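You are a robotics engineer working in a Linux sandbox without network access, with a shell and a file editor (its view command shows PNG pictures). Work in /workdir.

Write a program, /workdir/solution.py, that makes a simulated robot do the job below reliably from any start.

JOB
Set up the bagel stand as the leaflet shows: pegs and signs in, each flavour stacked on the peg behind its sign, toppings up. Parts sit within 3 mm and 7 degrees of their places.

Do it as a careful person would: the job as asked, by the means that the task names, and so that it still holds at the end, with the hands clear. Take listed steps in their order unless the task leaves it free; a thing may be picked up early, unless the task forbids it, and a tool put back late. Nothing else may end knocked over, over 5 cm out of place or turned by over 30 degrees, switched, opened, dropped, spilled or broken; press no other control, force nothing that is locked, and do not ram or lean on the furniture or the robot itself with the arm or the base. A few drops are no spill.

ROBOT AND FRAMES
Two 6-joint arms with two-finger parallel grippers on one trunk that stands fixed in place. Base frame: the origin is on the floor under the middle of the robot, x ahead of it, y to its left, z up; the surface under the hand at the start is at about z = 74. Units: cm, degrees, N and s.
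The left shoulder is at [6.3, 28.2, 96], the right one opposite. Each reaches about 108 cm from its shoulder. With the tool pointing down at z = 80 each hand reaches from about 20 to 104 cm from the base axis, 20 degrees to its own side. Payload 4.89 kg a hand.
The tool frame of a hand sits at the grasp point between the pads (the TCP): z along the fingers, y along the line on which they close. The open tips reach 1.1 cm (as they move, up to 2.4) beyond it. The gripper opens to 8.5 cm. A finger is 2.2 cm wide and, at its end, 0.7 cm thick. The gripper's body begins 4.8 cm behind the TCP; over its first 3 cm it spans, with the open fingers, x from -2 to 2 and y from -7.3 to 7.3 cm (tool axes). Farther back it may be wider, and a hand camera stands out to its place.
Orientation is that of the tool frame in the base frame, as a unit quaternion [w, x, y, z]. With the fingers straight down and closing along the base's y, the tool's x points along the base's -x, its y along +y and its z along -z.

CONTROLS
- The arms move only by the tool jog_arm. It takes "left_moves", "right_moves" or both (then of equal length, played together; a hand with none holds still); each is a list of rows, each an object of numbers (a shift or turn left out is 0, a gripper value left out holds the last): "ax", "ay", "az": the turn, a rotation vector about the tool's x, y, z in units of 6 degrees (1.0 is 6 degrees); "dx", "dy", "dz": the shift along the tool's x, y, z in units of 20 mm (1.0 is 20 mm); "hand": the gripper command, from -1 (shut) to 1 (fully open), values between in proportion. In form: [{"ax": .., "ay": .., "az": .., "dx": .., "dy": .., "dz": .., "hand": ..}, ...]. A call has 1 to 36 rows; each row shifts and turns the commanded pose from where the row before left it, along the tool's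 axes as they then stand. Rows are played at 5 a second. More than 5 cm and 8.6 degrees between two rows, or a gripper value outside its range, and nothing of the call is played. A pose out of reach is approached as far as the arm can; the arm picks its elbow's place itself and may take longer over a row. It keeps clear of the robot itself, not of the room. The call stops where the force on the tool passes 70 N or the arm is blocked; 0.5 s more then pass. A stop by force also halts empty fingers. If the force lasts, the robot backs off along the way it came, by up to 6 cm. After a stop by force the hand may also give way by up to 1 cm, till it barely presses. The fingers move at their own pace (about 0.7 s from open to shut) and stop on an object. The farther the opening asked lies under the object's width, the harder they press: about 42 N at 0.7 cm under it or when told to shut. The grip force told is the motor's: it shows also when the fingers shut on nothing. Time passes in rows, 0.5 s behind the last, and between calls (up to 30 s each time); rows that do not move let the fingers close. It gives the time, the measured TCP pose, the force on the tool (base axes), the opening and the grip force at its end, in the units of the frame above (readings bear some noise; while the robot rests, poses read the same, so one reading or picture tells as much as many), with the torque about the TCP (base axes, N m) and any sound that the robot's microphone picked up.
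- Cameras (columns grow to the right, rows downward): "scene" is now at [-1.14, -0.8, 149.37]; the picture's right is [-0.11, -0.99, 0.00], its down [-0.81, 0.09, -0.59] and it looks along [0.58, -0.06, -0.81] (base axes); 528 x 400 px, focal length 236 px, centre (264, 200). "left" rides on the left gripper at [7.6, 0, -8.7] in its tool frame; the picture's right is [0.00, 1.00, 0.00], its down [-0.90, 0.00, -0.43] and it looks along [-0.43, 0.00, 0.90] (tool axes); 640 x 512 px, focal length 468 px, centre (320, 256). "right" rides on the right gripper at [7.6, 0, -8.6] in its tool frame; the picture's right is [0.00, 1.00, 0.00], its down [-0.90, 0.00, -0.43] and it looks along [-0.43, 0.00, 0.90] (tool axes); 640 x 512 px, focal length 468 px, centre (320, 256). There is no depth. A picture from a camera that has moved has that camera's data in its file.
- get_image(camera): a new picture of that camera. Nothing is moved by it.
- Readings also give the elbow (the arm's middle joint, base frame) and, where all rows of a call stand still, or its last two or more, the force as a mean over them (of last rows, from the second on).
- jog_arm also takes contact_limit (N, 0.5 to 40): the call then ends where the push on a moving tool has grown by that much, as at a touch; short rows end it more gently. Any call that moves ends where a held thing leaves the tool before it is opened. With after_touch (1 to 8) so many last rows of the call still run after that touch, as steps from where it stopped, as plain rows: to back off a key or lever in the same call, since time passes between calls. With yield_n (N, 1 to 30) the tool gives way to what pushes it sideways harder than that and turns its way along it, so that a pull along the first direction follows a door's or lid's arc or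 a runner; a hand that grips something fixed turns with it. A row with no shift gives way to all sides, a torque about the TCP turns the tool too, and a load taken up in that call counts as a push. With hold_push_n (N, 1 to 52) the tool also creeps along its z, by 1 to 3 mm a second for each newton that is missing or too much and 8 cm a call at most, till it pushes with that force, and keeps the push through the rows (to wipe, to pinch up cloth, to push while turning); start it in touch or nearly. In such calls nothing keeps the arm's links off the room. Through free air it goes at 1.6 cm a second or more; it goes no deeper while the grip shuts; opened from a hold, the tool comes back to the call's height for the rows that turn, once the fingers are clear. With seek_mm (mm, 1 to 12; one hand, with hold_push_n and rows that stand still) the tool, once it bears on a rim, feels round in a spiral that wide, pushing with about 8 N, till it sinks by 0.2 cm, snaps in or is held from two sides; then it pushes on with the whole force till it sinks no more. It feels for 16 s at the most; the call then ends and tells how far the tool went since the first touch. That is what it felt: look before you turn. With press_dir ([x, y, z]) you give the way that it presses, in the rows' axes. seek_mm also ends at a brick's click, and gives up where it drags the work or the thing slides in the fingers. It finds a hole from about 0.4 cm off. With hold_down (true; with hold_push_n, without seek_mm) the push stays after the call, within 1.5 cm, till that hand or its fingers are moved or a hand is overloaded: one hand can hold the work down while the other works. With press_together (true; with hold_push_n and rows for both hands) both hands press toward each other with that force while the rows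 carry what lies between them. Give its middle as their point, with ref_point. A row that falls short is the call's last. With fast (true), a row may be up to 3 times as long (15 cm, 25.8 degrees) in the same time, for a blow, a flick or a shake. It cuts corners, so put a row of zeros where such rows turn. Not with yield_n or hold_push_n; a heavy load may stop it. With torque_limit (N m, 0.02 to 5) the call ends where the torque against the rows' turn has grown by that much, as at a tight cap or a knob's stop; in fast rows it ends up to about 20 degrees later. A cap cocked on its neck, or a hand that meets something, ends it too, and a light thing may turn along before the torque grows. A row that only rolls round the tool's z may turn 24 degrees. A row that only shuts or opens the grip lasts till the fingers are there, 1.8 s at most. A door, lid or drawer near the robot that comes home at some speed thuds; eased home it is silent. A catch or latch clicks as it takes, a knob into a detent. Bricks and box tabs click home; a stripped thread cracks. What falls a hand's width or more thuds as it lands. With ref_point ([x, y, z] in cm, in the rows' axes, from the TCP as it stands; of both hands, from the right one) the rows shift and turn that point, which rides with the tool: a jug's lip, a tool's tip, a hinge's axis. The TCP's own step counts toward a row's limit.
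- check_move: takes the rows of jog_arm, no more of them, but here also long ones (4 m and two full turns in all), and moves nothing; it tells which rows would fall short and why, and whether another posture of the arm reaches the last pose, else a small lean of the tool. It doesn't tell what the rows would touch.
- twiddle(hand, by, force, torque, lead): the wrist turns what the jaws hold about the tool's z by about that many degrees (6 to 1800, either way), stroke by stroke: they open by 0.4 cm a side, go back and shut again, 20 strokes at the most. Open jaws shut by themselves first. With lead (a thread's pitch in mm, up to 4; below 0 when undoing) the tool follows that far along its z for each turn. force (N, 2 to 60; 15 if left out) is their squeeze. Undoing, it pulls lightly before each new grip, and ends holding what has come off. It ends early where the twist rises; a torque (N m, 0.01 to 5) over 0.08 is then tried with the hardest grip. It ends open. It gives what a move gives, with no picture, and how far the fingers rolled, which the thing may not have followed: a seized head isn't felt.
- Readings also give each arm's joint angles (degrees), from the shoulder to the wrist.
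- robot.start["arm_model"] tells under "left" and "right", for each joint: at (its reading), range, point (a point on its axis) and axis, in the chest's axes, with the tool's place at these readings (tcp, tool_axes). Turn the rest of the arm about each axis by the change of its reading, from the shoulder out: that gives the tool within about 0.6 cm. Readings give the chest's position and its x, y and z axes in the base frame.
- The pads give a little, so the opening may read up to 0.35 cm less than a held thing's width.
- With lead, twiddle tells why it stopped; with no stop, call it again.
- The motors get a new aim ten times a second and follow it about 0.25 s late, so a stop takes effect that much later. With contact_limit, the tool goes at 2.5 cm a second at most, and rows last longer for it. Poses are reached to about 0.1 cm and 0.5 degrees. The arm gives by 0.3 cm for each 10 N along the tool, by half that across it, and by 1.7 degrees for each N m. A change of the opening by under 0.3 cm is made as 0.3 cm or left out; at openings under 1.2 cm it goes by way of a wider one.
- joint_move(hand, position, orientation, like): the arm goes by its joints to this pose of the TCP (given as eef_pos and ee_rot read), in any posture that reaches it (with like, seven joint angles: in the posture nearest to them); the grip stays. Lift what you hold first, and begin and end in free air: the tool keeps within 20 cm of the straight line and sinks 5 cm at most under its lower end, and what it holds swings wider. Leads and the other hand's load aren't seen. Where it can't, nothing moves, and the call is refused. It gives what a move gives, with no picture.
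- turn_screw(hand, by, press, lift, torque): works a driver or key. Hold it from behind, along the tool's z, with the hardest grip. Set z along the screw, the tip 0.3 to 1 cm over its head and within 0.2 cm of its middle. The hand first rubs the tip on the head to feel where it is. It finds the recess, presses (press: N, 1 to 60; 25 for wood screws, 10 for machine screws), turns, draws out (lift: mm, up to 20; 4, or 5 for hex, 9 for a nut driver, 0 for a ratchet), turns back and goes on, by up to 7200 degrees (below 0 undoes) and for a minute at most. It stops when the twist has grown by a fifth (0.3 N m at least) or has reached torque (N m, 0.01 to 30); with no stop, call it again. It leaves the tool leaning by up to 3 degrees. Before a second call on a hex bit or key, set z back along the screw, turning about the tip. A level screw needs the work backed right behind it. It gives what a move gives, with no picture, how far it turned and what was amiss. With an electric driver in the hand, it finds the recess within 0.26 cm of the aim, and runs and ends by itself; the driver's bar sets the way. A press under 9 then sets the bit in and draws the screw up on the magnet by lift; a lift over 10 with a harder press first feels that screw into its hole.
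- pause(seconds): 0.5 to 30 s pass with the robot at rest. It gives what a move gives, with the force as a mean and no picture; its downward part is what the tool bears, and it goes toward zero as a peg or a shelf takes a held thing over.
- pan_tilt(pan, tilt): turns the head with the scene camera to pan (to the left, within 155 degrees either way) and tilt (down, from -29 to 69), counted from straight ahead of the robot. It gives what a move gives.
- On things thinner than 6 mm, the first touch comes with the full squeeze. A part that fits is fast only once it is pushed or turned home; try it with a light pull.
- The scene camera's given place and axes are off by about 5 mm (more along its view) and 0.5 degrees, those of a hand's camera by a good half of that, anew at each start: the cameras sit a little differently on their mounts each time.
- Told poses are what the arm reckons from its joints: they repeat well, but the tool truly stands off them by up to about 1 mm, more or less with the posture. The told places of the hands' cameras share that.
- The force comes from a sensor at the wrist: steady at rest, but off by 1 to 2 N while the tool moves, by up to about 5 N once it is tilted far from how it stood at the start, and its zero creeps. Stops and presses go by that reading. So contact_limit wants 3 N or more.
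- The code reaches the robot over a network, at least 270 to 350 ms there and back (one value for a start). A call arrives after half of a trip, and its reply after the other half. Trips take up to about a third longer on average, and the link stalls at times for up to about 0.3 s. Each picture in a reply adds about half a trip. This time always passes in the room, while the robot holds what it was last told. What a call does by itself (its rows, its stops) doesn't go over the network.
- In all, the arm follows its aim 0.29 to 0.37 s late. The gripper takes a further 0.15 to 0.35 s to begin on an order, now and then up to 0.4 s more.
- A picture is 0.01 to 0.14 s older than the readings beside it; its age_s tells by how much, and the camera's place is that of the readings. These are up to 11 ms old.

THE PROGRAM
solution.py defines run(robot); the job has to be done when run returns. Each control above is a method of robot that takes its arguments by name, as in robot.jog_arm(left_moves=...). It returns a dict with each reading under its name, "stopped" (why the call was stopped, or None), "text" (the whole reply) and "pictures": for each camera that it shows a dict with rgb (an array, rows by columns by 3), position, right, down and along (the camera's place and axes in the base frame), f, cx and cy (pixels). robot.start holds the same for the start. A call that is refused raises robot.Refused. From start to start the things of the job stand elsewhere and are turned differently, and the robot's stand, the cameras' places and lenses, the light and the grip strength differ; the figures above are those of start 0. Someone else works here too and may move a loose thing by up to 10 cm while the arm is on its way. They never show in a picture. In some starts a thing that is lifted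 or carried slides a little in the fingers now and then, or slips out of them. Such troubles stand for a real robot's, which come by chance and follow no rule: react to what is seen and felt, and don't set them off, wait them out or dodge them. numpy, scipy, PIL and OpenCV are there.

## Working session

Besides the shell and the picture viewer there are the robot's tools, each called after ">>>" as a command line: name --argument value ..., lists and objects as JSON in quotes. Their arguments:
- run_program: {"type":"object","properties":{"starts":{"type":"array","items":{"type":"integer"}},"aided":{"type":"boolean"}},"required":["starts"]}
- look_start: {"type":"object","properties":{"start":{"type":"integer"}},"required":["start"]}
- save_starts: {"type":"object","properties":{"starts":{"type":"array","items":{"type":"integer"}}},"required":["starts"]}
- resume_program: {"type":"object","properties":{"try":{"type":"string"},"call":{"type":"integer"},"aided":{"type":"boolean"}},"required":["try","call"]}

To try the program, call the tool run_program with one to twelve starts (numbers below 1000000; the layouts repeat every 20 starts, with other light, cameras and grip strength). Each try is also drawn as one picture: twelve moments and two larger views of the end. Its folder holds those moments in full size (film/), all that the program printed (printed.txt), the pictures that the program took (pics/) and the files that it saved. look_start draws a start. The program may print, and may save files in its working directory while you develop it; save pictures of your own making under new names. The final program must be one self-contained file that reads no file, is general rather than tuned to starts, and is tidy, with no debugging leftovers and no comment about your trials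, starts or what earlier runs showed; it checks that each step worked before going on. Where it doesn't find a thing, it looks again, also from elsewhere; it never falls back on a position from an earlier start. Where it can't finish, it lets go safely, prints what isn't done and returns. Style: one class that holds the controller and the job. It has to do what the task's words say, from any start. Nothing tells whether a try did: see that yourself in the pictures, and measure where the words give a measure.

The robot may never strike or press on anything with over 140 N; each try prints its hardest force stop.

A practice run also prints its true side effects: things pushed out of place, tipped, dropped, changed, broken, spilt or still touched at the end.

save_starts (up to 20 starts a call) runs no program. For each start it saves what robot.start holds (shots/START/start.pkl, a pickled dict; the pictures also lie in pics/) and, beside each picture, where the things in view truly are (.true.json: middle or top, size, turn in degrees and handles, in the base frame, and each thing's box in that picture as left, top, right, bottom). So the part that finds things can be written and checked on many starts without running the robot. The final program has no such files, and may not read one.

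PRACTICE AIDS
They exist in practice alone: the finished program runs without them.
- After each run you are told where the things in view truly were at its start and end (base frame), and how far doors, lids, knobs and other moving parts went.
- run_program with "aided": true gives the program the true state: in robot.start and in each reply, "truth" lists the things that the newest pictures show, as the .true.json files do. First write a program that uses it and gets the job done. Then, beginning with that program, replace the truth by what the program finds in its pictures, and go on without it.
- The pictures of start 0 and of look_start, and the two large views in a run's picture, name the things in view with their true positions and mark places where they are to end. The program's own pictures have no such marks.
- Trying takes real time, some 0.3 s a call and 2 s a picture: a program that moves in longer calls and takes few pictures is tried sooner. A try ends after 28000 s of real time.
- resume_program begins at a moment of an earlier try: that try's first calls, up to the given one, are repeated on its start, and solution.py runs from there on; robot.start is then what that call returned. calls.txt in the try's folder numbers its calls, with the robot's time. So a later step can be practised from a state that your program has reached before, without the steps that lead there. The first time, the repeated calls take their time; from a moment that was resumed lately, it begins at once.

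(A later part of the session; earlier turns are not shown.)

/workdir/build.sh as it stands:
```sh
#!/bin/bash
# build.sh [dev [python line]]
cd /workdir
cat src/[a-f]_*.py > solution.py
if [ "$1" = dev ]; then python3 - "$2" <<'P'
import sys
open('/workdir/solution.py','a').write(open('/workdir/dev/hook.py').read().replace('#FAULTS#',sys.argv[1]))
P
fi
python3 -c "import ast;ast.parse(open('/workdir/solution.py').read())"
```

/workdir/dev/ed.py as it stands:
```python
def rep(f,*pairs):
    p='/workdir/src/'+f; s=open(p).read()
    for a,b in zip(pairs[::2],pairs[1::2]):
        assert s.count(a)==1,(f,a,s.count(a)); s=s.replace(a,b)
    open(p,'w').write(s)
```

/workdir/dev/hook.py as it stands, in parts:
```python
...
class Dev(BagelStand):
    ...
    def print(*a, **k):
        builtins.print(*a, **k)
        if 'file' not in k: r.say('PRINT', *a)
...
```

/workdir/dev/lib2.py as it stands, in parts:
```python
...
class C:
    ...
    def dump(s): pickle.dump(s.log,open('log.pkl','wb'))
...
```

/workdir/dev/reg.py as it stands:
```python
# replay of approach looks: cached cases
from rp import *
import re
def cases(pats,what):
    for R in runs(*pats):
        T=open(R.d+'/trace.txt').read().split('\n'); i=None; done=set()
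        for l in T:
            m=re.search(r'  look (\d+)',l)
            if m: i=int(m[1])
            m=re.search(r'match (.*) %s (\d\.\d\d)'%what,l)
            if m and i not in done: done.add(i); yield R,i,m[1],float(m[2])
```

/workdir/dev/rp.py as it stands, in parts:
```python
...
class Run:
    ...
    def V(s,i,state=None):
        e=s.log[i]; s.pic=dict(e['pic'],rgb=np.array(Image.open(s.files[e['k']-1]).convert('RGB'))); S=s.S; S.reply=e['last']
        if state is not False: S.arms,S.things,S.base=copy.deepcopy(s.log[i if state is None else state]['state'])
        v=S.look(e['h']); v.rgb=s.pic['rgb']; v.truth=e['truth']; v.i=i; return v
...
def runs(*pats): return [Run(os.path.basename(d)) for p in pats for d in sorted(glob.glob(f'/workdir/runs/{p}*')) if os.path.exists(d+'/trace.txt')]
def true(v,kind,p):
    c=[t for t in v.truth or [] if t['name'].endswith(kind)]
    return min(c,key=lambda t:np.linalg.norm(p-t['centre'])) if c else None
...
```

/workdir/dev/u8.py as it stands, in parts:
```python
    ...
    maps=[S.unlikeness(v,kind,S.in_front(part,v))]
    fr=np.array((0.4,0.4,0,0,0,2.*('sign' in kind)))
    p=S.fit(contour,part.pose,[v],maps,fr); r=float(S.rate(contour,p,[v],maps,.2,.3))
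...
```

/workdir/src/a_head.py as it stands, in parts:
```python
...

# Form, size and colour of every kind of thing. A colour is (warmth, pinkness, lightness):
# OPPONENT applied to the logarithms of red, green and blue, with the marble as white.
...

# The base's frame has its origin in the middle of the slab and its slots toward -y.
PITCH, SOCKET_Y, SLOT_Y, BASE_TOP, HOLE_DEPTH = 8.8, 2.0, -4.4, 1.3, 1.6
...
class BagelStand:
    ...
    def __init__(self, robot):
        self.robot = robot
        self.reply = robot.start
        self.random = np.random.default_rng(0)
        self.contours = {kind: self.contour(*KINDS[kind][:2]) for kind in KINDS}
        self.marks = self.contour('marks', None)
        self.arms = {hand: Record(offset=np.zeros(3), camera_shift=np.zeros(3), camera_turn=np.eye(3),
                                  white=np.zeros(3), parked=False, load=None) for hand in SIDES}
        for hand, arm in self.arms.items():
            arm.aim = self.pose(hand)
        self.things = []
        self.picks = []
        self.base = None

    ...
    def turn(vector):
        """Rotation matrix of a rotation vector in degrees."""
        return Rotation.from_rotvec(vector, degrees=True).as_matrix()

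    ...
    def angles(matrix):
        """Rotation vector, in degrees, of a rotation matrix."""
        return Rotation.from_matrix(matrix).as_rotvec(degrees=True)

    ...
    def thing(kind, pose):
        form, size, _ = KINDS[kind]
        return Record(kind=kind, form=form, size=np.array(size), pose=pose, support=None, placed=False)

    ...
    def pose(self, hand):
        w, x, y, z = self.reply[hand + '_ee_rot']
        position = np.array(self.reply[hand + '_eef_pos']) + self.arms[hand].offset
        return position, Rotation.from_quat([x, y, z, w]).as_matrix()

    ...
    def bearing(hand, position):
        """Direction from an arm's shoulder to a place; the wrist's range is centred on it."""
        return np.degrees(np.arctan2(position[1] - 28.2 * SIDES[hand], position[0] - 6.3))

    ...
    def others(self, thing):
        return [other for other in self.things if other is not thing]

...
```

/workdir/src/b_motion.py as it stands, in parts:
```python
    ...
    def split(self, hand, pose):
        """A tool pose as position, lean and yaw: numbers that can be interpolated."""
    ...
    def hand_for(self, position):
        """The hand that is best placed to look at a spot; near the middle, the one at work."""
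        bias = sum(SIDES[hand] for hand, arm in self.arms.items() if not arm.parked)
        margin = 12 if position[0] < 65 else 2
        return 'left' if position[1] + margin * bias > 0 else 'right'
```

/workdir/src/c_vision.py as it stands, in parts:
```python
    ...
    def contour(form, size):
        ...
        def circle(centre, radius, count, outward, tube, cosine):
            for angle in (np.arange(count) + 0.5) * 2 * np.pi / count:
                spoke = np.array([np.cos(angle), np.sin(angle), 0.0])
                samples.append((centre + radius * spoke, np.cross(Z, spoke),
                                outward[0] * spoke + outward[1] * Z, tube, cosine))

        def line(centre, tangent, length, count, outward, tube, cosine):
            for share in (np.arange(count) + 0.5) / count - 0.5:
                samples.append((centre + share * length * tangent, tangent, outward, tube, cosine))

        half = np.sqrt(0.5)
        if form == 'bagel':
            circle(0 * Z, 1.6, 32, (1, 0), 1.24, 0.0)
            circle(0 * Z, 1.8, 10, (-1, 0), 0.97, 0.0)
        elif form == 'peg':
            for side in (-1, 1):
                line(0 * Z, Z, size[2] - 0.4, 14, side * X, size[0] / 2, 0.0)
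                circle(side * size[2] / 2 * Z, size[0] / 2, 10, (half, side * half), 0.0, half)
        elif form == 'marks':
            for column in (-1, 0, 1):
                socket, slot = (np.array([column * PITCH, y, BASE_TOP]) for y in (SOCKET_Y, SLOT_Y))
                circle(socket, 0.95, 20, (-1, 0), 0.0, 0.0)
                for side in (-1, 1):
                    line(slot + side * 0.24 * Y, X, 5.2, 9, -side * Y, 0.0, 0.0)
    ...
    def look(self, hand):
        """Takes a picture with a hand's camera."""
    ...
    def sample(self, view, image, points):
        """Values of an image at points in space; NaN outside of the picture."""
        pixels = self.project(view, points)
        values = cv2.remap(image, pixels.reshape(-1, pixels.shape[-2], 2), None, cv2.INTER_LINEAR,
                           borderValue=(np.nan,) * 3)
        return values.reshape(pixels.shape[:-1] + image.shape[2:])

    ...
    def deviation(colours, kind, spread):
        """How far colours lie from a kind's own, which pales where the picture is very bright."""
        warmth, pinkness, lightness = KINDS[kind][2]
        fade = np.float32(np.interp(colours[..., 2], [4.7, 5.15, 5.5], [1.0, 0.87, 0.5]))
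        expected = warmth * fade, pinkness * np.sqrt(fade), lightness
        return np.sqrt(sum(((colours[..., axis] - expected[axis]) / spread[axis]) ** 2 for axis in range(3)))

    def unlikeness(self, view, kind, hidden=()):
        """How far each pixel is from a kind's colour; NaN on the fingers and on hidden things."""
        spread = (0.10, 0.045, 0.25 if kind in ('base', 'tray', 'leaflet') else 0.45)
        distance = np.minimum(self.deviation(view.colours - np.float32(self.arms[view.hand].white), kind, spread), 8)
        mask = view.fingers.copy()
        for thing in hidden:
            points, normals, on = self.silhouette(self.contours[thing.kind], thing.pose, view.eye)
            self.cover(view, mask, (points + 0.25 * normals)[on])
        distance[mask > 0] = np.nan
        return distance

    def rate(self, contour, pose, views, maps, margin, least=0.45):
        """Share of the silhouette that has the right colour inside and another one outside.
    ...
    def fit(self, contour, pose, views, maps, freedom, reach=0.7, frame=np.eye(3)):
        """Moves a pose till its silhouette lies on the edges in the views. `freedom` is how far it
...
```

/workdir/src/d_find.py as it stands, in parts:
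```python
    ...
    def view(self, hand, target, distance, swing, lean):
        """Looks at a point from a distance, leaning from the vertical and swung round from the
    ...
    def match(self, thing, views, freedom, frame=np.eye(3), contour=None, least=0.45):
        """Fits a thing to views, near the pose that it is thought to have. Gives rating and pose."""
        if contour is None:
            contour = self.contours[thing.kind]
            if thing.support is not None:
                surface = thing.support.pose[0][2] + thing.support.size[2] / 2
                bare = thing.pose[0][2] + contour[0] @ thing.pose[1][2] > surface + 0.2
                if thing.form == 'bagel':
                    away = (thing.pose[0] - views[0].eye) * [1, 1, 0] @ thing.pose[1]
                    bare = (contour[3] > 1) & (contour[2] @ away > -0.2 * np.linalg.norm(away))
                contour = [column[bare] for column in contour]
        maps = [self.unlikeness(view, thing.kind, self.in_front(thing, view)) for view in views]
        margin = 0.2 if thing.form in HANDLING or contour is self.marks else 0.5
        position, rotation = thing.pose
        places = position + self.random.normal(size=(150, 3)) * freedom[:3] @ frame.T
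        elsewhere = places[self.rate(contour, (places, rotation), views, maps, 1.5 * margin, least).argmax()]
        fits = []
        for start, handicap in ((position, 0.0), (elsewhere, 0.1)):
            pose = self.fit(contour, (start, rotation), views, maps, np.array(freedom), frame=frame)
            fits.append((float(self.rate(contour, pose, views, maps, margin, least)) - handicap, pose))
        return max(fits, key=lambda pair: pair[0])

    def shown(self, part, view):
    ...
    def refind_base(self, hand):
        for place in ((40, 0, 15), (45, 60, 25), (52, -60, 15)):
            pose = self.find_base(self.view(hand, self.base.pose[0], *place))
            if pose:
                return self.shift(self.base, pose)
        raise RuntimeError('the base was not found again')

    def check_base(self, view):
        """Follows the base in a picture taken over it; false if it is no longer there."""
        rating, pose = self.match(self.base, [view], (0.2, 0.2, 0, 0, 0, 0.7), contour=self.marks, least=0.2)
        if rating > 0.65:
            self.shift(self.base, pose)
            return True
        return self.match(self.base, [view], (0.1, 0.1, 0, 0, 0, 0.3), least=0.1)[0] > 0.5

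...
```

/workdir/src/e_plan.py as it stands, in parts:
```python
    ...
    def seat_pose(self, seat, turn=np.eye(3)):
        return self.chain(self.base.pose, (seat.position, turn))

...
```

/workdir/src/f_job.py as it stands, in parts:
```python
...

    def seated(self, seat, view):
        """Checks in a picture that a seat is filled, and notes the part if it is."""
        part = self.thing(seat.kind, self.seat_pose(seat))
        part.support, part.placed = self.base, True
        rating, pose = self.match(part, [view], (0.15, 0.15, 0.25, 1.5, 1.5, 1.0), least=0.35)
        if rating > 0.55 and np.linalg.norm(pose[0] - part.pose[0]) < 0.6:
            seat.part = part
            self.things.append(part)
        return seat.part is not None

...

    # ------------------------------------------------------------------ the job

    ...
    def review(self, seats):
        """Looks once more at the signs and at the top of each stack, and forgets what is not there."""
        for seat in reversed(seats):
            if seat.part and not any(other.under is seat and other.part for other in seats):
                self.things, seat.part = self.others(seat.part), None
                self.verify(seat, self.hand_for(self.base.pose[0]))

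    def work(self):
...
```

View /workdir/view/s.png

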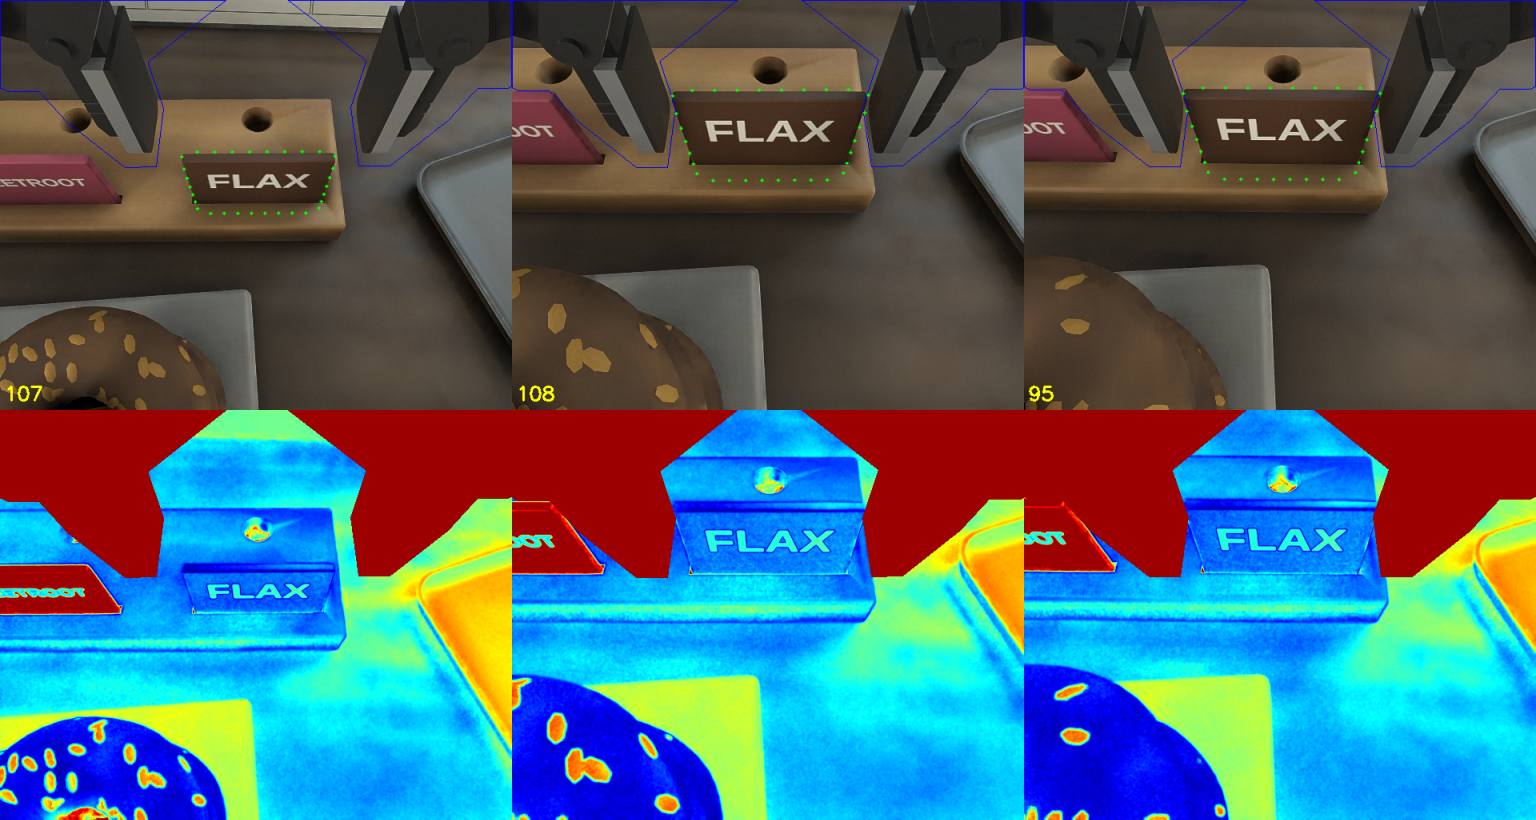

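```bash
cd /workdir/dev; cat > u10.py <<'E'
from rp import *
rows=[]
for R in runs('012','013','014','016','017'):
    for i,e in enumerate(R.log):
        if not (e['tag'].startswith(('view<note_rack','approach','insert','verify','view<verify'))): continue
        t=[t for t in e['truth'] or [] if t['name']=='flax sign']
        if not t or t[0]['tilt']>6: continue
        t=t[0]
        try: v=R.V(i)
        except Exception as ex: print(R.name,ex); break
        S=R.S; part=S.thing('flax sign',(np.array(t['centre'])+[.05,-.04,0],S.turn(t['yaw']*Z)))
        if np.linalg.norm(v.eye-part.pose[0])>38: continue
        side=np.sign((v.eye-part.pose[0])@part.pose[1][:,1]); cos=abs((v.eye-part.pose[0])@part.pose[1][:,1])/np.linalg.norm(v.eye-part.pose[0])
        col=np.float32(v.colours-S.arms[v.hand].white); col[v.fingers>0]=np.nan
        x=np.linspace(-2.2,2.2,20)
        def med(P):
            c=S.sample(v,col,(part.pose[0]+P@part.pose[1].T)[None]).reshape(-1,3); c=c[np.isfinite(c[:,0])]
            return np.median(c,0) if len(c)>12 else np.full(3,np.nan)
        face=med(np.c_[x,0*x+.2*side,0*x-.2]); top=med(np.c_[x,0*x,0*x+2.3]); near=med(np.c_[x,0*x-side*1.0,0*x+2.3])
        if cos>.25 and np.isfinite(face).all(): rows.append((R.name,i,e['tag'][:9],t['centre'][2]<77,cos,face,top,near))
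pickle.dump(rows,open('/tmp/fl.pkl','wb'))
for rack in (True,False):
  for n in sorted({r[0] for r in rows}):
    a=[r for r in rows if r[3]==rack and r[0]==n]
    if a: print(rack,n,len(a),*[np.nanmedian([r[k] for r in a],0) for k in (5,6,7)], np.nanpercentile([r[5] for r in a],[10,90],axis=0).T.ravel())
E
python3 u10.py 2>&1 | tail -32
```

```text
True 014_start0 13 [0.59 0.05 4.02] [0.34 0.05 4.45] [ 0.52 -0.05  4.76] [0.46 0.61 0.04 0.18 3.82 4.36]
True 016_start1 26 [0.64 0.04 3.81] [0.4  0.05 4.42] [ 0.51 -0.04  4.77] [0.59 0.66 0.03 0.04 3.71 3.95]
True 016_start10 12 [0.59 0.04 4.28] [0.45 0.02 4.56] [ 0.54 -0.06  4.86] [0.41 0.61 0.03 0.05 4.05 4.4 ]
True 016_start13 6 [0.61 0.04 3.99] [0.4  0.05 4.51] [ 0.53 -0.06  4.89] [0.55 0.64 0.03 0.04 3.9  4.01]
True 016_start7 6 [0.61 0.04 4.08] [0.35 0.05 4.56] [ 0.52 -0.05  4.89] [0.55 0.62 0.04 0.04 4.05 4.18]
True 017_start1 9 [0.64 0.04 3.8 ] [0.4  0.05 4.36] [ 0.51 -0.04  4.72] [0.58 0.66 0.04 0.04 3.71 3.95]
True 017_start7 9 [0.61 0.04 4.16] [0.37 0.05 4.62] [ 0.52 -0.05  4.95] [0.53 0.63 0.03 0.04 4.04 4.23]
False 014_start0 6 [0.5  0.05 3.94] [0.49 0.05 4.16] [ 0.04 -0.    4.52] [0.46 0.54 0.05 0.05 3.75 4.08]
False 016_start1 7 [0.55 0.05 3.9 ] [0.33 0.05 4.4 ] [0.06 0.   4.46] [0.5  0.59 0.05 0.05 3.8  4.01]
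False 016_start10 7 [0.5  0.06 4.35] [0.41 0.05 4.69] [ 0.02 -0.    4.82] [0.43 0.53 0.06 0.06 4.25 4.4 ]
False 016_start13 7 [0.52 0.06 4.09] [0.43 0.06 4.4 ] [0.04 0.   4.68] [0.45 0.53 0.05 0.06 4.   4.15]
False 016_start7 1 [0.45 0.04 4.17] [0.29 0.05 4.57] [0.36 0.01 3.72] [0.45 0.45 0.04 0.04 4.17 4.17]
False 017_start1 6 [0.54 0.05 3.93] [0.34 0.05 4.47] [0.06 0.   4.48] [0.49 0.59 0.05 0.05 3.75 4.  ]
False 017_start7 6 [0.38 0.04 3.92] [0.33 0.05 4.55] [ 0.04 -0.    4.62] [0.35 0.45 0.04 0.05 3.88 4.02]
```

```bash
cd /workdir/dev; cat ed.py; python3 - <<'E'
from ed import rep
s=open('/workdir/src/a_head.py').read()
a=s.index('# Form, size and colour'); b=s.index("# The base's frame")
s=s[:a]+'''# Form, size, colour and spread of the colour of every kind of thing. A colour is (warmth, pinkness,
# lightness): OPPONENT applied to the logarithms of red, green and blue, with the marble as white.
OPPONENT = np.array([[1, 0, -1], [1 / 2, -1, 1 / 2], [1 / 3, 1 / 3, 1 / 3]], np.float32)
GREY, HUED, GLOSSY = (0.1, 0.045, 0.25), (0.1, 0.045, 0.45), (0.15, 0.028, 0.45)
KINDS = {
    'base': ('box', (26.0, 11.6, 2.6), (0.0, 0.0, 5.1), GREY),
    'rack': ('box', (25.2, 7.4, 1.8), (0.68, -0.05, 4.7), HUED),
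    'tray': ('tray', (26.0, 17.0, 1.2), (-0.12, 0.0, 4.55), GREY),
    'leaflet': ('sheet', (40.0, 0.4, 4.0), (0.1, -0.03, 5.0), GREY),
    'long peg': ('peg', (1.2, 1.2, 11.2), (0.58, -0.06, 4.75), HUED),
    'short peg': ('peg', (1.2, 1.2, 9.2), (0.58, -0.06, 4.75), HUED),
    'flax bagel': ('bagel', (5.6, 5.6, 2.0), (0.52, -0.005, 4.5), HUED),
    'sesame bagel': ('bagel', (5.6, 5.6, 2.0), (0.67, -0.1, 5.05), HUED),
    'beetroot bagel': ('bagel', (5.6, 5.6, 2.0), (0.5, 0.25, 4.85), HUED),
    'flax sign': ('sign', (5.6, 0.4, 4.6), (0.5, 0.05, 4.2), GLOSSY),
    'sesame sign': ('sign', (5.6, 0.4, 4.6), (0.72, -0.17, 4.9), HUED),
    'beetroot sign': ('sign', (5.6, 0.4, 4.6), (0.54, 0.41, 4.55), HUED),
}

'''+s[b:]
s=s.replace("form, size, _ = KINDS[kind]","form, size = KINDS[kind][:2]")
open('/workdir/src/a_head.py','w').write(s)
rep('c_vision.py','''        spread = (0.10, 0.045, 0.25 if kind in ('base', 'tray', 'leaflet') else 0.45)
        distance = np.minimum(self.deviation(view.colours - np.float32(self.arms[view.hand].white), kind, spread), 8)
''','''        colours = view.colours - np.float32(self.arms[view.hand].white)
        distance = np.minimum(self.deviation(colours, kind, KINDS[kind][3]), 8)
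''')
E
sed -i 's/fr=np.array((0.4,0.4/fr=np.array((0.2,0.2/' u8.py; python3 u8.py; cat u6.py
```

```text
def rep(f,*pairs):
    p='/workdir/src/'+f; s=open(p).read()
    for a,b in zip(pairs[::2],pairs[1::2]):
        assert s.count(a)==1,(f,a,s.count(a)); s=s.replace(a,b)
    open(p,'w').write(s)
peg -9 28 single r [0.5  0.55 0.6  0.71] err [0.22 0.24 0.25 0.3 ] multi r [0.5  0.55 0.6 ] err [0.61 0.62 0.62 0.64]
peg 4.5 28 single r [0.46 0.51 0.63 0.68] err [0.15 0.16 0.16 0.18] multi r [0.46 0.51 0.63] err [0.15 0.16 0.16 0.18]
peg 10 30 single r [0.38 0.4  0.5  0.59] err [0.16 0.17 0.17 0.18] multi r [0.38 0.4  0.5 ] err [0.16 0.17 0.17 0.18]
flax sign -10.5 7 single r [0.97 0.97 0.97 0.99] err [0.07 0.1  0.1  0.14] multi r [0.97 0.97 0.97] err [0.07 0.1  0.1  0.14]
flax sign 3.0 8 single r [0.9  0.95 0.96 0.98] err [0.09 0.13 0.15 0.15] multi r [0.9  0.95 0.96] err [0.09 0.13 0.15 0.15]
flax sign 8.5 8 single r [0.98 0.98 0.98 0.98] err [0.14 0.16 0.16 0.16] multi r [0.98 0.98 0.98] err [0.14 0.16 0.16 0.16]
sesame sign -10.5 7 single r [1. 1. 1. 1.] err [0.07 0.08 0.11 0.13] multi r [1. 1. 1.] err [0.07 0.08 0.11 0.13]
sesame sign 3.0 8 single r [1. 1. 1. 1.] err [0.05 0.05 0.13 0.15] multi r [1. 1. 1.] err [0.05 0.05 0.13 0.15]
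sesame sign 8.5 8 single r [1. 1. 1. 1.] err [0.08 0.11 0.15 0.16] multi r [1. 1. 1.] err [0.08 0.11 0.15 0.16]
beetroot sign -10.5 7 single r [0.99 1.   1.   1.  ] err [0.06 0.07 0.09 0.1 ] multi r [0.99 1.   1.  ] err [0.06 0.07 0.09 0.1 ]
beetroot sign 3.0 7 single r [1. 1. 1. 1.] err [0.09 0.09 0.11 0.12] multi r [1. 1. 1.] err [0.09 0.09 0.11 0.12]
beetroot sign 8.5 7 single r [1. 1. 1. 1.] err [0.09 0.09 0.13 0.13] multi r [1. 1. 1.] err [0.09 0.09 0.13 0.13]
[('017_start7', 22, 0.38, np.float64(0.03)), ('017_start7', 38, 0.4, np.float64(0.17)), ('017_start7', 47, 0.91, np.float64(0.3))]
from rp import *
res={}
for R in runs('014','016'):
    S=R.S
    for i in R.tagged('insert'):
        v=R.V(i); h=v.hand; part=S.arms[h].load; tool=S.pose(h); part.pose=S.chain(tool,part.hold); t=true(v,part.kind,part.pose[0])
        if not t or np.linalg.norm(part.pose[0]-t['centre'])>1.5: continue
        sideways = tool[1][:, 1] * [1, 1, 0] / np.hypot(*tool[1][:2, 1]); frame = np.transpose([np.cross(sideways, Z), sideways, Z])
        row=[(1,(part.pose[0]-t['centre'])@frame)]
        for fr in ((0.15, 0.1, 0.6, 1.0, 2, 1.0),(.15,.1,.5,.3,.3,.3),(.05,.05,.5,.3,.3,.3),(.1,.05,.05,.3,.3,.3)):
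            r,p=S.match(part,[v],fr,frame,least=.3); row.append((r,(p[0]-t['centre'])@frame))
        res.setdefault(part.form,[]).append(row)
        if part.form=='sign' or abs(row[0][1][2])>.15: print(R.name[4:],i,part.kind[:11],t['tilt'],*[f'{r:.2f}{e}' for r,e in row])
for f,rows in res.items():
    E=np.array([[e for r,e in row] for row in rows]); Q=np.array([[r for r,e in row] for row in rows]); print(f,len(E),'mean',*E.mean(0),'\n   std',*E.std(0),Q.min(0))
```

```bash
cd /workdir/dev; python3 - <<'E'
from ed import rep
rep('d_find.py','''                bare = thing.pose[0][2] + contour[0] @ thing.pose[1][2] > surface + 0.2
                if thing.form == 'bagel':
                    away = (thing.pose[0] - views[0].eye) * [1, 1, 0] @ thing.pose[1]
                    bare = (contour[3] > 1) & (contour[2] @ away > -0.2 * np.linalg.norm(away))
                contour = [column[bare] for column in contour]
''','''                bare = thing.pose[0][2] + contour[0] @ thing.pose[1][2] > surface + 0.2
                contour = self.stacked if thing.form == 'bagel' else [column[bare] for column in contour]
''','''        places = position + self.random.normal(size=(150, 3)) * freedom[:3] @ frame.T
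        elsewhere = places[self.rate(contour, (places, rotation), views, maps, 1.5 * margin, least).argmax()]
        fits = []
        for start, handicap in ((position, 0.0), (elsewhere, 0.1)):
            pose = self.fit(contour, (start, rotation), views, maps, np.array(freedom), frame=frame)
            fits.append((float(self.rate(contour, pose, views, maps, margin, least)) - handicap, pose))
        return max(fits, key=lambda pair: pair[0])
''','''
        def fitted(start):
            pose = self.fit(contour, (start, rotation), views, maps, np.array(freedom), frame=frame)
            return float(self.rate(contour, pose, views, maps, margin, least)), pose

        # A peg's long sides fit almost as well a little nearer or farther off: it gets one start only.
        first = fitted(position)
        if first[0] > 0.85 or thing.form == 'peg':
            return first
        places = position + self.random.normal(size=(150, 3)) * freedom[:3] @ frame.T
        second = fitted(places[self.rate(contour, (places, rotation), views, maps, 1.5 * margin, least).argmax()])
        return second if second[0] > first[0] + 0.15 else first
''')
rep('a_head.py','''        self.marks = self.contour('marks', None)
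''','''        self.marks, self.stacked = self.contour('marks', None), self.contour('stacked', None)
''')
rep('c_vision.py','''        elif form == 'peg':
''','''        elif form == 'stacked':
            circle(0 * Z, 1.6, 40, (0.82, 0.57), 1.24, 0.66)
        elif form == 'peg':
''')
s=open('/workdir/src/f_job.py').read()
a=s.index('    def seated('); b=s.index('    # ------------------------------------------------------------------ the job')
s=s[:a]+'''    def seated(self, seat, views):
        """Checks in pictures that a seat is filled, and notes the part if it is."""
        part = self.thing(seat.kind, self.seat_pose(seat))
        part.support, part.placed = self.base, True
        rating, pose = self.match(part, views, (0.2, 0.2, 0.25, 2.0, 2.0, 1.0), least=0.35)
        offset = np.abs(pose[0] - part.pose[0])
        if rating > 0.7 and np.hypot(*offset[:2]) < 0.4 and offset[2] < 0.5:
            seat.part = part
            self.things.append(part)
        return seat.part is not None

    def front_views(self, hand, position, distance):
        """Pictures of a place on the base from the front, to either side; the side farther from
        the camera comes first."""
        front = self.angles(self.turn((90 - self.bearing(hand, position)) * Z) @ self.base.pose[1])[2]
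        now = self.split(hand, self.arms[hand].aim)[6] - self.bearing(hand, position)
        swings = np.clip((front + np.array([-35, 35]) + 180) % 360 - 180, -140, 140)
        for swing in sorted(swings, key=lambda swing: np.cos(np.radians(swing - now))):
            view = self.view(hand, position, distance, swing, 38)
            if not self.check_base(view):
                self.refind_base(hand)
            yield view

    def verify(self, seat, hand=None):
        """Looks from two places whether a seat is filled, beginning where a hand is."""
        position = self.seat_pose(seat)[0]
        views = [self.look(hand)] if hand else []
        for view in self.front_views(hand or self.hand_for(position), position, 26):
            views.append(view)
            if len(views) > 1 and self.seated(seat, views[-2:]):
                return True
        return False

'''+s[b:]
open('/workdir/src/f_job.py','w').write(s)
rep('f_job.py','''        for seat in reversed(seats):
            if seat.part and not any(other.under is seat and other.part for other in seats):
                self.things, seat.part = self.others(seat.part), None
                self.verify(seat, self.hand_for(self.base.pose[0]))
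''','''        middle = self.base.pose[0] + 4 * Z
        views = list(self.front_views(self.hand_for(middle), middle, 34))
        for seat in reversed(seats):
            if seat.part and not any(other.under is seat and other.part for other in seats):
                self.things, seat.part = self.others(seat.part), None
                if not self.seated(seat, views):
                    self.verify(seat)
''')
E
python3 u8.py; cat > u11.py <<'E'
from reg import *
for R,i,kind,r0 in cases(['017'],'seated'):
    if 'bagel' not in kind: continue
    v=R.V(i); S=R.S
    seats=[s for s in S.seats() if s.kind==kind]; n=sum(t.kind==kind and t.placed for t in S.things); seat=seats[min(n,len(seats)-1)]
    part=S.thing(kind,S.seat_pose(seat)); part.support=S.base
    r,p=S.match(part,[v],(.2,.2,.25,2,2,1),least=.35); t=true(v,kind,part.pose[0])
    print(R.name,i,kind,n,r0,round(r,2),p[0]-part.pose[0],t and p[0]-t['centre'],t and t['tilt'])
E
python3 u11.py | head -24
```

```text
peg -9 28 single r [0.54 0.54 0.59 0.69] err [0.14 0.15 0.15 0.16] multi r [0.54 0.54 0.59] err [0.14 0.15 0.15 0.16]
peg 4.5 28 single r [0.44 0.51 0.63 0.68] err [0.13 0.13 0.14 0.15] multi r [0.44 0.51 0.63] err [0.13 0.13 0.14 0.15]
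peg 10 30 single r [0.4  0.4  0.51 0.58] err [0.17 0.17 0.18 0.18] multi r [0.4  0.4  0.51] err [0.17 0.17 0.18 0.18]
flax sign -10.5 7 single r [0.95 0.96 0.97 1.  ] err [0.09 0.1  0.11 0.12] multi r [0.95 0.96 0.97] err [0.09 0.1  0.11 0.12]
flax sign 3.0 8 single r [0.91 0.95 0.96 0.97] err [0.09 0.14 0.14 0.15] multi r [0.91 0.95 0.96] err [0.09 0.14 0.14 0.15]
flax sign 8.5 8 single r [0.98 0.98 0.98 0.98] err [0.15 0.15 0.16 0.17] multi r [0.98 0.98 0.98] err [0.15 0.15 0.16 0.17]
sesame sign -10.5 7 single r [1. 1. 1. 1.] err [0.07 0.1  0.1  0.12] multi r [1. 1. 1.] err [0.07 0.1  0.1  0.12]
sesame sign 3.0 8 single r [1. 1. 1. 1.] err [0.06 0.06 0.14 0.14] multi r [1. 1. 1.] err [0.06 0.06 0.14 0.14]
sesame sign 8.5 8 single r [1. 1. 1. 1.] err [0.08 0.1  0.15 0.16] multi r [1. 1. 1.] err [0.08 0.1  0.15 0.16]
beetroot sign -10.5 7 single r [0.98 1.   1.   1.  ] err [0.07 0.08 0.13 0.14] multi r [0.98 1.   1.  ] err [0.07 0.08 0.13 0.14]
beetroot sign 3.0 7 single r [1. 1. 1. 1.] err [0.09 0.1  0.1  0.11] multi r [1. 1. 1.] err [0.09 0.1  0.1  0.11]
beetroot sign 8.5 7 single r [1. 1. 1. 1.] err [0.08 0.09 0.13 0.14] multi r [1. 1. 1.] err [0.08 0.09 0.13 0.14]
[('017_start7', 22, 0.4, np.float64(0.06)), ('017_start7', 38, 0.4, np.float64(0.18))]
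017_start1 40 flax bagel 0 0.94 0.94 [-0.    0.03 -0.16] [-0.03 -0.03 -0.16] 0
017_start1 45 flax bagel 1 0.92 0.97 [ 0.04  0.02 -0.03] [ 0.1  -0.01 -0.03] 0
017_start1 50 flax bagel 2 0.89 0.91 [ 0.13 -0.02 -0.15] [ 0.09  0.02 -0.15] 0
017_start1 55 sesame bagel 0 0.61 0.86 [-0.1  -0.03 -0.16] [ 0.08  0.01 -0.16] 0
017_start1 60 sesame bagel 1 0.96 0.97 [-0.06  0.01 -0.03] [ 0.13  0.02 -0.03] 0
017_start1 65 sesame bagel 2 0.96 0.89 [ 0.06  0.04 -0.01] [ 0.15  0.06 -0.01] 0
017_start1 70 sesame bagel 3 1.0 0.92 [0.06 0.02 0.02] [ 0.14 -0.03  0.02] 0
017_start1 75 beetroot bagel 0 0.83 0.91 [ 0.01 -0.04 -0.06] [ 0.15  0.03 -0.06] 0
017_start1 87 beetroot bagel 1 0.79 0.85 [-0.    0.01 -0.04] [0.16 0.07 1.96] 0
017_start1 92 beetroot bagel 2 1.0 1.0 [ 0.01  0.06 -0.04] [ 0.15 -0.01 -0.04] 0
017_start1 112 beetroot bagel 2 0.0 0.0 [0. 0. 0.] [ 0.    0.01 -0.  ] 0
017_start1 113 beetroot bagel 2 1.0 1.0 [ 0.06 -0.01  0.  ] [ 0.06 -0.    0.  ] 0
017_start1 114 sesame bagel 3 0.97 0.93 [0.01 0.   0.  ] [0.09 0.01 0.  ] 0
017_start1 115 flax bagel 2 0.63 0.57 [0.08 0.04 0.04] [0.04 0.14 0.04] 0
017_start7 54 flax bagel 0 0.87 0.97 [ 0.03  0.05 -0.15] [ 0.15 -0.04 -0.15] 0
017_start7 59 flax bagel 1 0.84 0.91 [ 0.06 -0.02 -0.02] [ 0.07 -0.03 -0.02] 0
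017_start7 64 flax bagel 2 0.99 0.91 [-0.01  0.06 -0.07] [ 0.1  -0.05 -0.07] 0
017_start7 69 sesame bagel 0 0.99 0.98 [-0.03 -0.17  0.02] [-0.    0.08 -0.68] 19
017_start7 74 sesame bagel 1 0.21 0.22 [-0.08 -0.09 -0.03] [-0.76  1.16  1.27] 19
017_start7 75 sesame bagel 1 0.46 0.51 [0.   0.32 0.54] [-0.67  1.57  1.84] 19
017_start7 76 sesame bagel 1 0.3 0.19 [-0.04  0.05  0.04] [-0.69  1.25  1.34] 19
017_start7 77 sesame bagel 1 0.42 0.5 [-0.04  0.27  0.59] [-0.71  1.49  1.89] 19
017_start7 78 sesame bagel 1 0.31 0.21 [-0.   -0.06  0.02] [-0.67  1.15  1.32] 19
017_start7 88 sesame bagel 1 0.45 0.31 [ 0.01  0.11 -0.01] [ 0.56 -0.68  0.49] 58
```

```bash
cd /workdir/dev; python3 - <<'E'
from ed import rep
rep('f_job.py','''        for seat in reversed(seats):
            if seat.part and not any(other.under is seat and other.part for other in seats):
                self.things, seat.part = self.others(seat.part), None
                if not self.seated(seat, views):
                    self.verify(seat)
''','''        for seat in [seat for seat in seats if seat.part and not any(top.under is seat and top.part for top in seats)]:
            self.things, seat.part = self.others(seat.part), None
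            if not self.seated(seat, views):
                self.verify(seat)
''')
E
cd ..; ./build.sh dev
```

```text
(no output)
```

>>> run_program --starts '[7,14,15,16]' --aided true

```text
start 7: the program ran to its end; ended at 798 s after 361 calls; force stops 0; side effects: none; picture: runs/018_start7/film.png
truly, at the start (base frame, cm): marble stand base middle [44.8, -5.7, 75.3], turned 55.0 degrees; short peg middle [69.9, -7.4, 79.2], turned -96.0 degrees; flax sign middle [64.5, -15.9, 76.9], turned -96.0 degrees; flax bagel middle [59.4, 20.7, 75.4], turned -82.0 degrees; flax bagel middle [45.4, 26.7, 75.4], turned -12.0 degrees; flax bagel middle [66.9, -32.1, 75.4], turned 41.0 degrees; long peg middle [68.9, -16.4, 80.2], turned -96.0 degrees; sesame sign middle [66.4, 2.0, 76.9], turned -96.0 degrees; sesame bagel middle [42.2, 18.3, 75.4], turned -57.0 degrees; sesame bagel middle [54.0, 28.0, 75.4], turned 13.0 degrees; sesame bagel middle [58.3, -30.8, 75.4], turned 66.0 degrees; sesame bagel middle [52.7, -37.8, 75.4], turned 136.0 degrees; short peg middle [70.8, 1.5, 79.2], turned -96.0 degrees; beetroot sign middle [65.5, -7.0, 76.9], turned -96.0 degrees; beetroot bagel middle [50.8, 19.6, 75.4], turned -32.0 degrees; beetroot bagel middle [49.7, -29.3, 75.4], turned 21.0 degrees
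truly, at the end (base frame, cm): marble stand base middle [44.8, -5.7, 75.3], turned 55.0 degrees; short peg middle [48.3, 2.7, 79.6], turned -96.0 degrees; flax sign middle [43.3, -15.4, 77.3], turned 55.0 degrees; flax bagel middle [38.1, -11.7, 79.6], turned -65.0 degrees; flax bagel middle [38.0, -11.6, 77.6], turned -9.0 degrees; flax bagel middle [38.1, -11.8, 81.6], turned 36.0 degrees; long peg middle [43.1, -4.5, 80.6], turned -96.0 degrees; sesame sign middle [48.4, -8.3, 77.3], turned 55.0 degrees; sesame bagel middle [43.1, -4.5, 77.6], turned -39.0 degrees; sesame bagel middle [43.1, -4.5, 79.6], turned 19.0 degrees; sesame bagel middle [43.1, -4.5, 81.6], turned 60.0 degrees; sesame bagel middle [43.2, -4.6, 83.6], turned 130.0 degrees; short peg middle [38.0, -11.7, 79.6], turned -96.0 degrees; beetroot sign middle [53.5, -1.1, 77.3], turned 55.0 degrees; beetroot bagel middle [48.3, 2.6, 77.6], turned -18.0 degrees; beetroot bagel middle [48.2, 2.6, 79.6], turned 18.0 degrees
The bagel stand is set up.
clock 798 cpu 18 calls 361 pics 113 attempts 16

start 14: the program ran to its end; ended at 2698 s after 1148 calls; force stops 0; side effects: stand beetroot0 broken; stand beetroot1 broken; picture: runs/018_start14/film.png
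truly, at the start (base frame, cm): marble stand base middle [49.7, -6.2, 75.3], turned 141.0 degrees; short peg middle [73.4, -6.5, 79.2], turned -77.0 degrees; flax sign middle [71.1, -16.3, 76.9], turned -77.0 degrees; flax bagel middle [81.0, 20.5, 75.4], turned -76.0 degrees; flax bagel middle [66.4, 24.9, 75.4], turned -6.0 degrees; flax bagel middle [70.9, -34.0, 75.4], turned 30.0 degrees; long peg middle [75.4, -15.3, 80.2], turned -77.0 degrees; sesame sign middle [67.1, 1.3, 76.9], turned -77.0 degrees; sesame bagel middle [64.2, 16.2, 75.4], turned -51.0 degrees; sesame bagel middle [74.8, 27.2, 75.4], turned 19.0 degrees; sesame bagel middle [62.7, -31.1, 75.4], turned 55.0 degrees; sesame bagel middle [55.9, -37.0, 75.4], turned 125.0 degrees; short peg middle [71.4, 2.2, 79.2], turned -77.0 degrees; beetroot sign middle [69.1, -7.5, 76.9], turned -77.0 degrees; beetroot bagel middle [72.6, 18.5, 75.4], turned -26.0 degrees; beetroot bagel middle [54.5, -28.1, 75.4], turned 10.0 degrees
truly, at the end (base frame, cm): marble stand base middle [49.7, -6.2, 75.3], turned 141.0 degrees; short peg middle [41.7, -2.1, 79.6], turned -75.0 degrees; flax sign middle [59.4, -8.4, 77.3], turned 141.0 degrees; flax bagel middle [55.2, -13.3, 79.6], turned -77.0 degrees; flax bagel middle [55.2, -13.3, 77.6], turned 6.0 degrees; flax bagel middle [55.3, -13.3, 81.6], turned 71.0 degrees; long peg middle [48.5, -7.7, 80.6], turned -80.0 degrees; sesame sign middle [52.5, -2.7, 77.3], turned 141.0 degrees; sesame bagel middle [48.5, -7.7, 79.6], turned -66.0 degrees; sesame bagel middle [48.3, -7.7, 77.6], turned 35.0 degrees; sesame bagel middle [48.4, -7.7, 81.6], turned 55.0 degrees; sesame bagel middle [48.5, -7.7, 83.6], turned 123.0 degrees; short peg middle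 [55.3, -13.3, 79.6], turned -80.0 degrees; beetroot sign middle [45.7, 2.8, 77.3], turned 141.0 degrees; beetroot bagel middle [41.7, -2.0, 77.6], turned -13.0 degrees; beetroot bagel middle [41.6, -2.1, 79.6], turned 7.0 degrees
Not in place: beetroot bagel, beetroot bagel, beetroot bagel
clock 2698 cpu 112 calls 1148 pics 412 attempts 34

start 15: the program ran to its end; ended at 786 s after 371 calls; force stops 0; side effects: none; picture: runs/018_start15/film.png
truly, at the start (base frame, cm): marble stand base middle [43.3, 4.3, 75.3], turned -12.0 degrees; short peg middle [69.6, -3.1, 79.2], turned -80.0 degrees; flax sign middle [66.9, -12.8, 76.9], turned -80.0 degrees; flax bagel middle [65.9, 26.5, 75.4], turned -83.0 degrees; flax bagel middle [52.0, 32.9, 75.4], turned -13.0 degrees; flax bagel middle [62.7, -23.3, 75.4], turned 55.0 degrees; long peg middle [71.2, -12.0, 80.2], turned -80.0 degrees; sesame sign middle [63.6, 4.9, 76.9], turned -80.0 degrees; sesame bagel middle [48.6, 24.5, 75.4], turned -58.0 degrees; sesame bagel middle [60.6, 34.0, 75.4], turned 12.0 degrees; sesame bagel middle [54.0, -24.2, 75.4], turned 80.0 degrees; sesame bagel middle [50.3, -32.4, 75.4], turned 150.0 degrees; short peg middle [67.9, 5.7, 79.2], turned -80.0 degrees; beetroot sign middle [65.2, -3.9, 76.9], turned -80.0 degrees; beetroot bagel middle [57.3, 25.6, 75.4], turned -33.0 degrees; beetroot bagel middle [45.3, -24.9, 75.4], turned 35.0 degrees
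truly, at the end (base frame, cm): marble stand base middle [43.4, 4.3, 75.3], turned -12.0 degrees; short peg middle [52.4, 4.4, 79.6], turned -76.0 degrees; flax sign middle [33.8, 1.8, 77.3], turned -12.0 degrees; flax bagel middle [35.1, 8.1, 79.6], turned -80.0 degrees; flax bagel middle [35.2, 8.1, 77.6], turned -14.0 degrees; flax bagel middle [35.2, 8.1, 81.6], turned 98.0 degrees; long peg middle [43.8, 6.2, 80.6], turned -91.0 degrees; sesame sign middle [42.4, -0.1, 77.3], turned -12.0 degrees; sesame bagel middle [43.6, 6.2, 77.6], turned -58.0 degrees; sesame bagel middle [43.8, 6.3, 79.6], turned 19.0 degrees; sesame bagel middle [43.8, 6.2, 81.6], turned 78.0 degrees; sesame bagel middle [43.8, 6.2, 83.6], turned 156.0 degrees; short peg middle [35.2, 8.1, 79.6], turned -82.0 degrees; beetroot sign middle [51.0, -1.9, 77.3], turned -12.0 degrees; beetroot bagel middle [52.4, 4.3, 77.6], turned -36.0 degrees; beetroot bagel middle [52.3, 4.4, 79.6], turned 40.0 degrees
The bagel stand is set up.
clock 786 cpu 18 calls 371 pics 114 attempts 16

start 16: the program ran to its end; ended at 803 s after 371 calls; force stops 0; side effects: none; picture: runs/018_start16/film.png
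truly, at the start (base frame, cm): marble stand base middle [34.3, -6.0, 75.3], turned 141.0 degrees; short peg middle [61.1, -3.2, 79.2], turned -104.0 degrees; flax sign middle [54.6, -10.8, 76.9], turned -104.0 degrees; flax bagel middle [56.5, 18.5, 75.4], turned -93.0 degrees; flax bagel middle [43.9, 27.1, 75.4], turned -23.0 degrees; flax bagel middle [68.8, -25.3, 75.4], turned 56.0 degrees; long peg middle [58.9, -11.9, 80.2], turned -104.0 degrees; sesame sign middle [59.0, 6.6, 76.9], turned -104.0 degrees; sesame bagel middle [39.2, 19.4, 75.4], turned -68.0 degrees; sesame bagel middle [52.5, 26.7, 75.4], turned 2.0 degrees; sesame bagel middle [60.1, -26.2, 75.4], turned 81.0 degrees; sesame bagel middle [56.5, -34.4, 75.4], turned 151.0 degrees; short peg middle [63.3, 5.6, 79.2], turned -104.0 degrees; beetroot sign middle [56.8, -2.1, 76.9], turned -104.0 degrees; beetroot bagel middle [47.8, 19.1, 75.4], turned -43.0 degrees; beetroot bagel middle [51.4, -27.0, 75.4], turned 36.0 degrees
truly, at the end (base frame, cm): marble stand base middle [34.3, -6.0, 75.3], turned 141.0 degrees; short peg middle [26.3, -2.1, 79.6], turned -104.0 degrees; flax sign middle [44.0, -8.1, 77.3], turned 141.0 degrees; flax bagel middle [40.0, -13.1, 77.6], turned -92.0 degrees; flax bagel middle [39.9, -13.1, 79.6], turned -26.0 degrees; flax bagel middle [39.9, -13.1, 81.6], turned 166.0 degrees; long peg middle [33.1, -7.6, 80.6], turned -109.0 degrees; sesame sign middle [37.0, -2.6, 77.3], turned 141.0 degrees; sesame bagel middle [33.0, -7.6, 77.6], turned -47.0 degrees; sesame bagel middle [33.2, -7.5, 79.6], turned 5.0 degrees; sesame bagel middle [33.1, -7.6, 81.6], turned 73.0 degrees; sesame bagel middle [33.2, -7.6, 83.6], turned -168.0 degrees; short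 peg middle [39.9, -13.1, 79.6], turned -104.0 degrees; beetroot sign middle [30.2, 2.8, 77.3], turned 141.0 degrees; beetroot bagel middle [26.1, -2.2, 77.6], turned -52.0 degrees; beetroot bagel middle [26.1, -2.0, 79.6], turned 8.0 degrees
The bagel stand is set up.
clock 803 cpu 21 calls 371 pics 120 attempts 17
```

```bash
cd /workdir; python3 dev/sum.py 018
```

```text
== 018_start14 1148 Not in place: beetroot bagel, beetroot bagel, beetroot bagel | 1148 clock 2698 cpu 112 calls 1148 pics 412 attempts 34
   min ated-bag:0.29 ated-peg:0.93 ated-sig:0.89 base-bas:0.12 hold-bag:0.61 hold-peg:1.00 hold-sig:0.77 oach-bag:0.46 oach-peg:0.65 oach-sig:0.97 seeks [] maxgrip 6.3
   base moved [0. 0. 0.] b00:8 b01:8 b02:2 b10:15 b11:8 b12:7 b13:8 b20:24 b21:12 p0:2 p1:8 p2:15 s0:12 s1:9 s2:8
== 018_start15 371 The bagel stand is set up. | 371 clock 786 cpu 18 calls 371 pics 114 attempts 16
   min ated-bag:0.87 ated-peg:0.95 ated-sig:0.97 base-bas:0.18 hold-bag:0.62 hold-peg:0.24 hold-sig:0.83 oach-bag:0.78 oach-peg:0.42 oach-sig:0.98 seeks ['66', '316', '323'] maxgrip 5.5
   base moved [0.1 0.  0. ] b00:2 b01:11 b02:2 b10:22 b11:5 b12:6 b13:6 b20:13 b21:13 p0:2 p1:6 p2:4 s0:8 s1:13 s2:11
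== 018_start16 371 The bagel stand is set up. | 371 clock 803 cpu 21 calls 371 pics 120 attempts 17
   min ated-bag:0.76 ated-peg:0.90 ated-sig:0.94 base-bas:0.08 hold-bag:0.65 hold-peg:1.00 hold-sig:0.88 oach-bag:0.13 oach-peg:0.58 oach-sig:0.74 seeks ['47'] maxgrip 5.0
   base moved [0. 0. 0.] b00:12 b01:2 b02:2 b10:6 b11:17 b12:7 b13:17 b20:21 b21:10 p0:2 p1:7 p2:13 s0:9 s1:7 s2:16
== 018_start7 361 The bagel stand is set up. | 361 clock 798 cpu 18 calls 361 pics 113 attempts 16
   min ated-bag:0.85 ated-peg:0.98 ated-sig:0.91 base-bas:0.04 hold-bag:0.64 hold-peg:0.94 hold-sig:0.87 oach-bag:0.82 oach-peg:0.59 oach-sig:1.00 seeks [] maxgrip 5.3
   base moved [0. 0. 0.] b00:20 b01:6 b02:4 b10:8 b11:8 b12:8 b13:6 b20:11 b21:6 p0:13 p1:8 p2:10 s0:7 s1:8 s2:10
```

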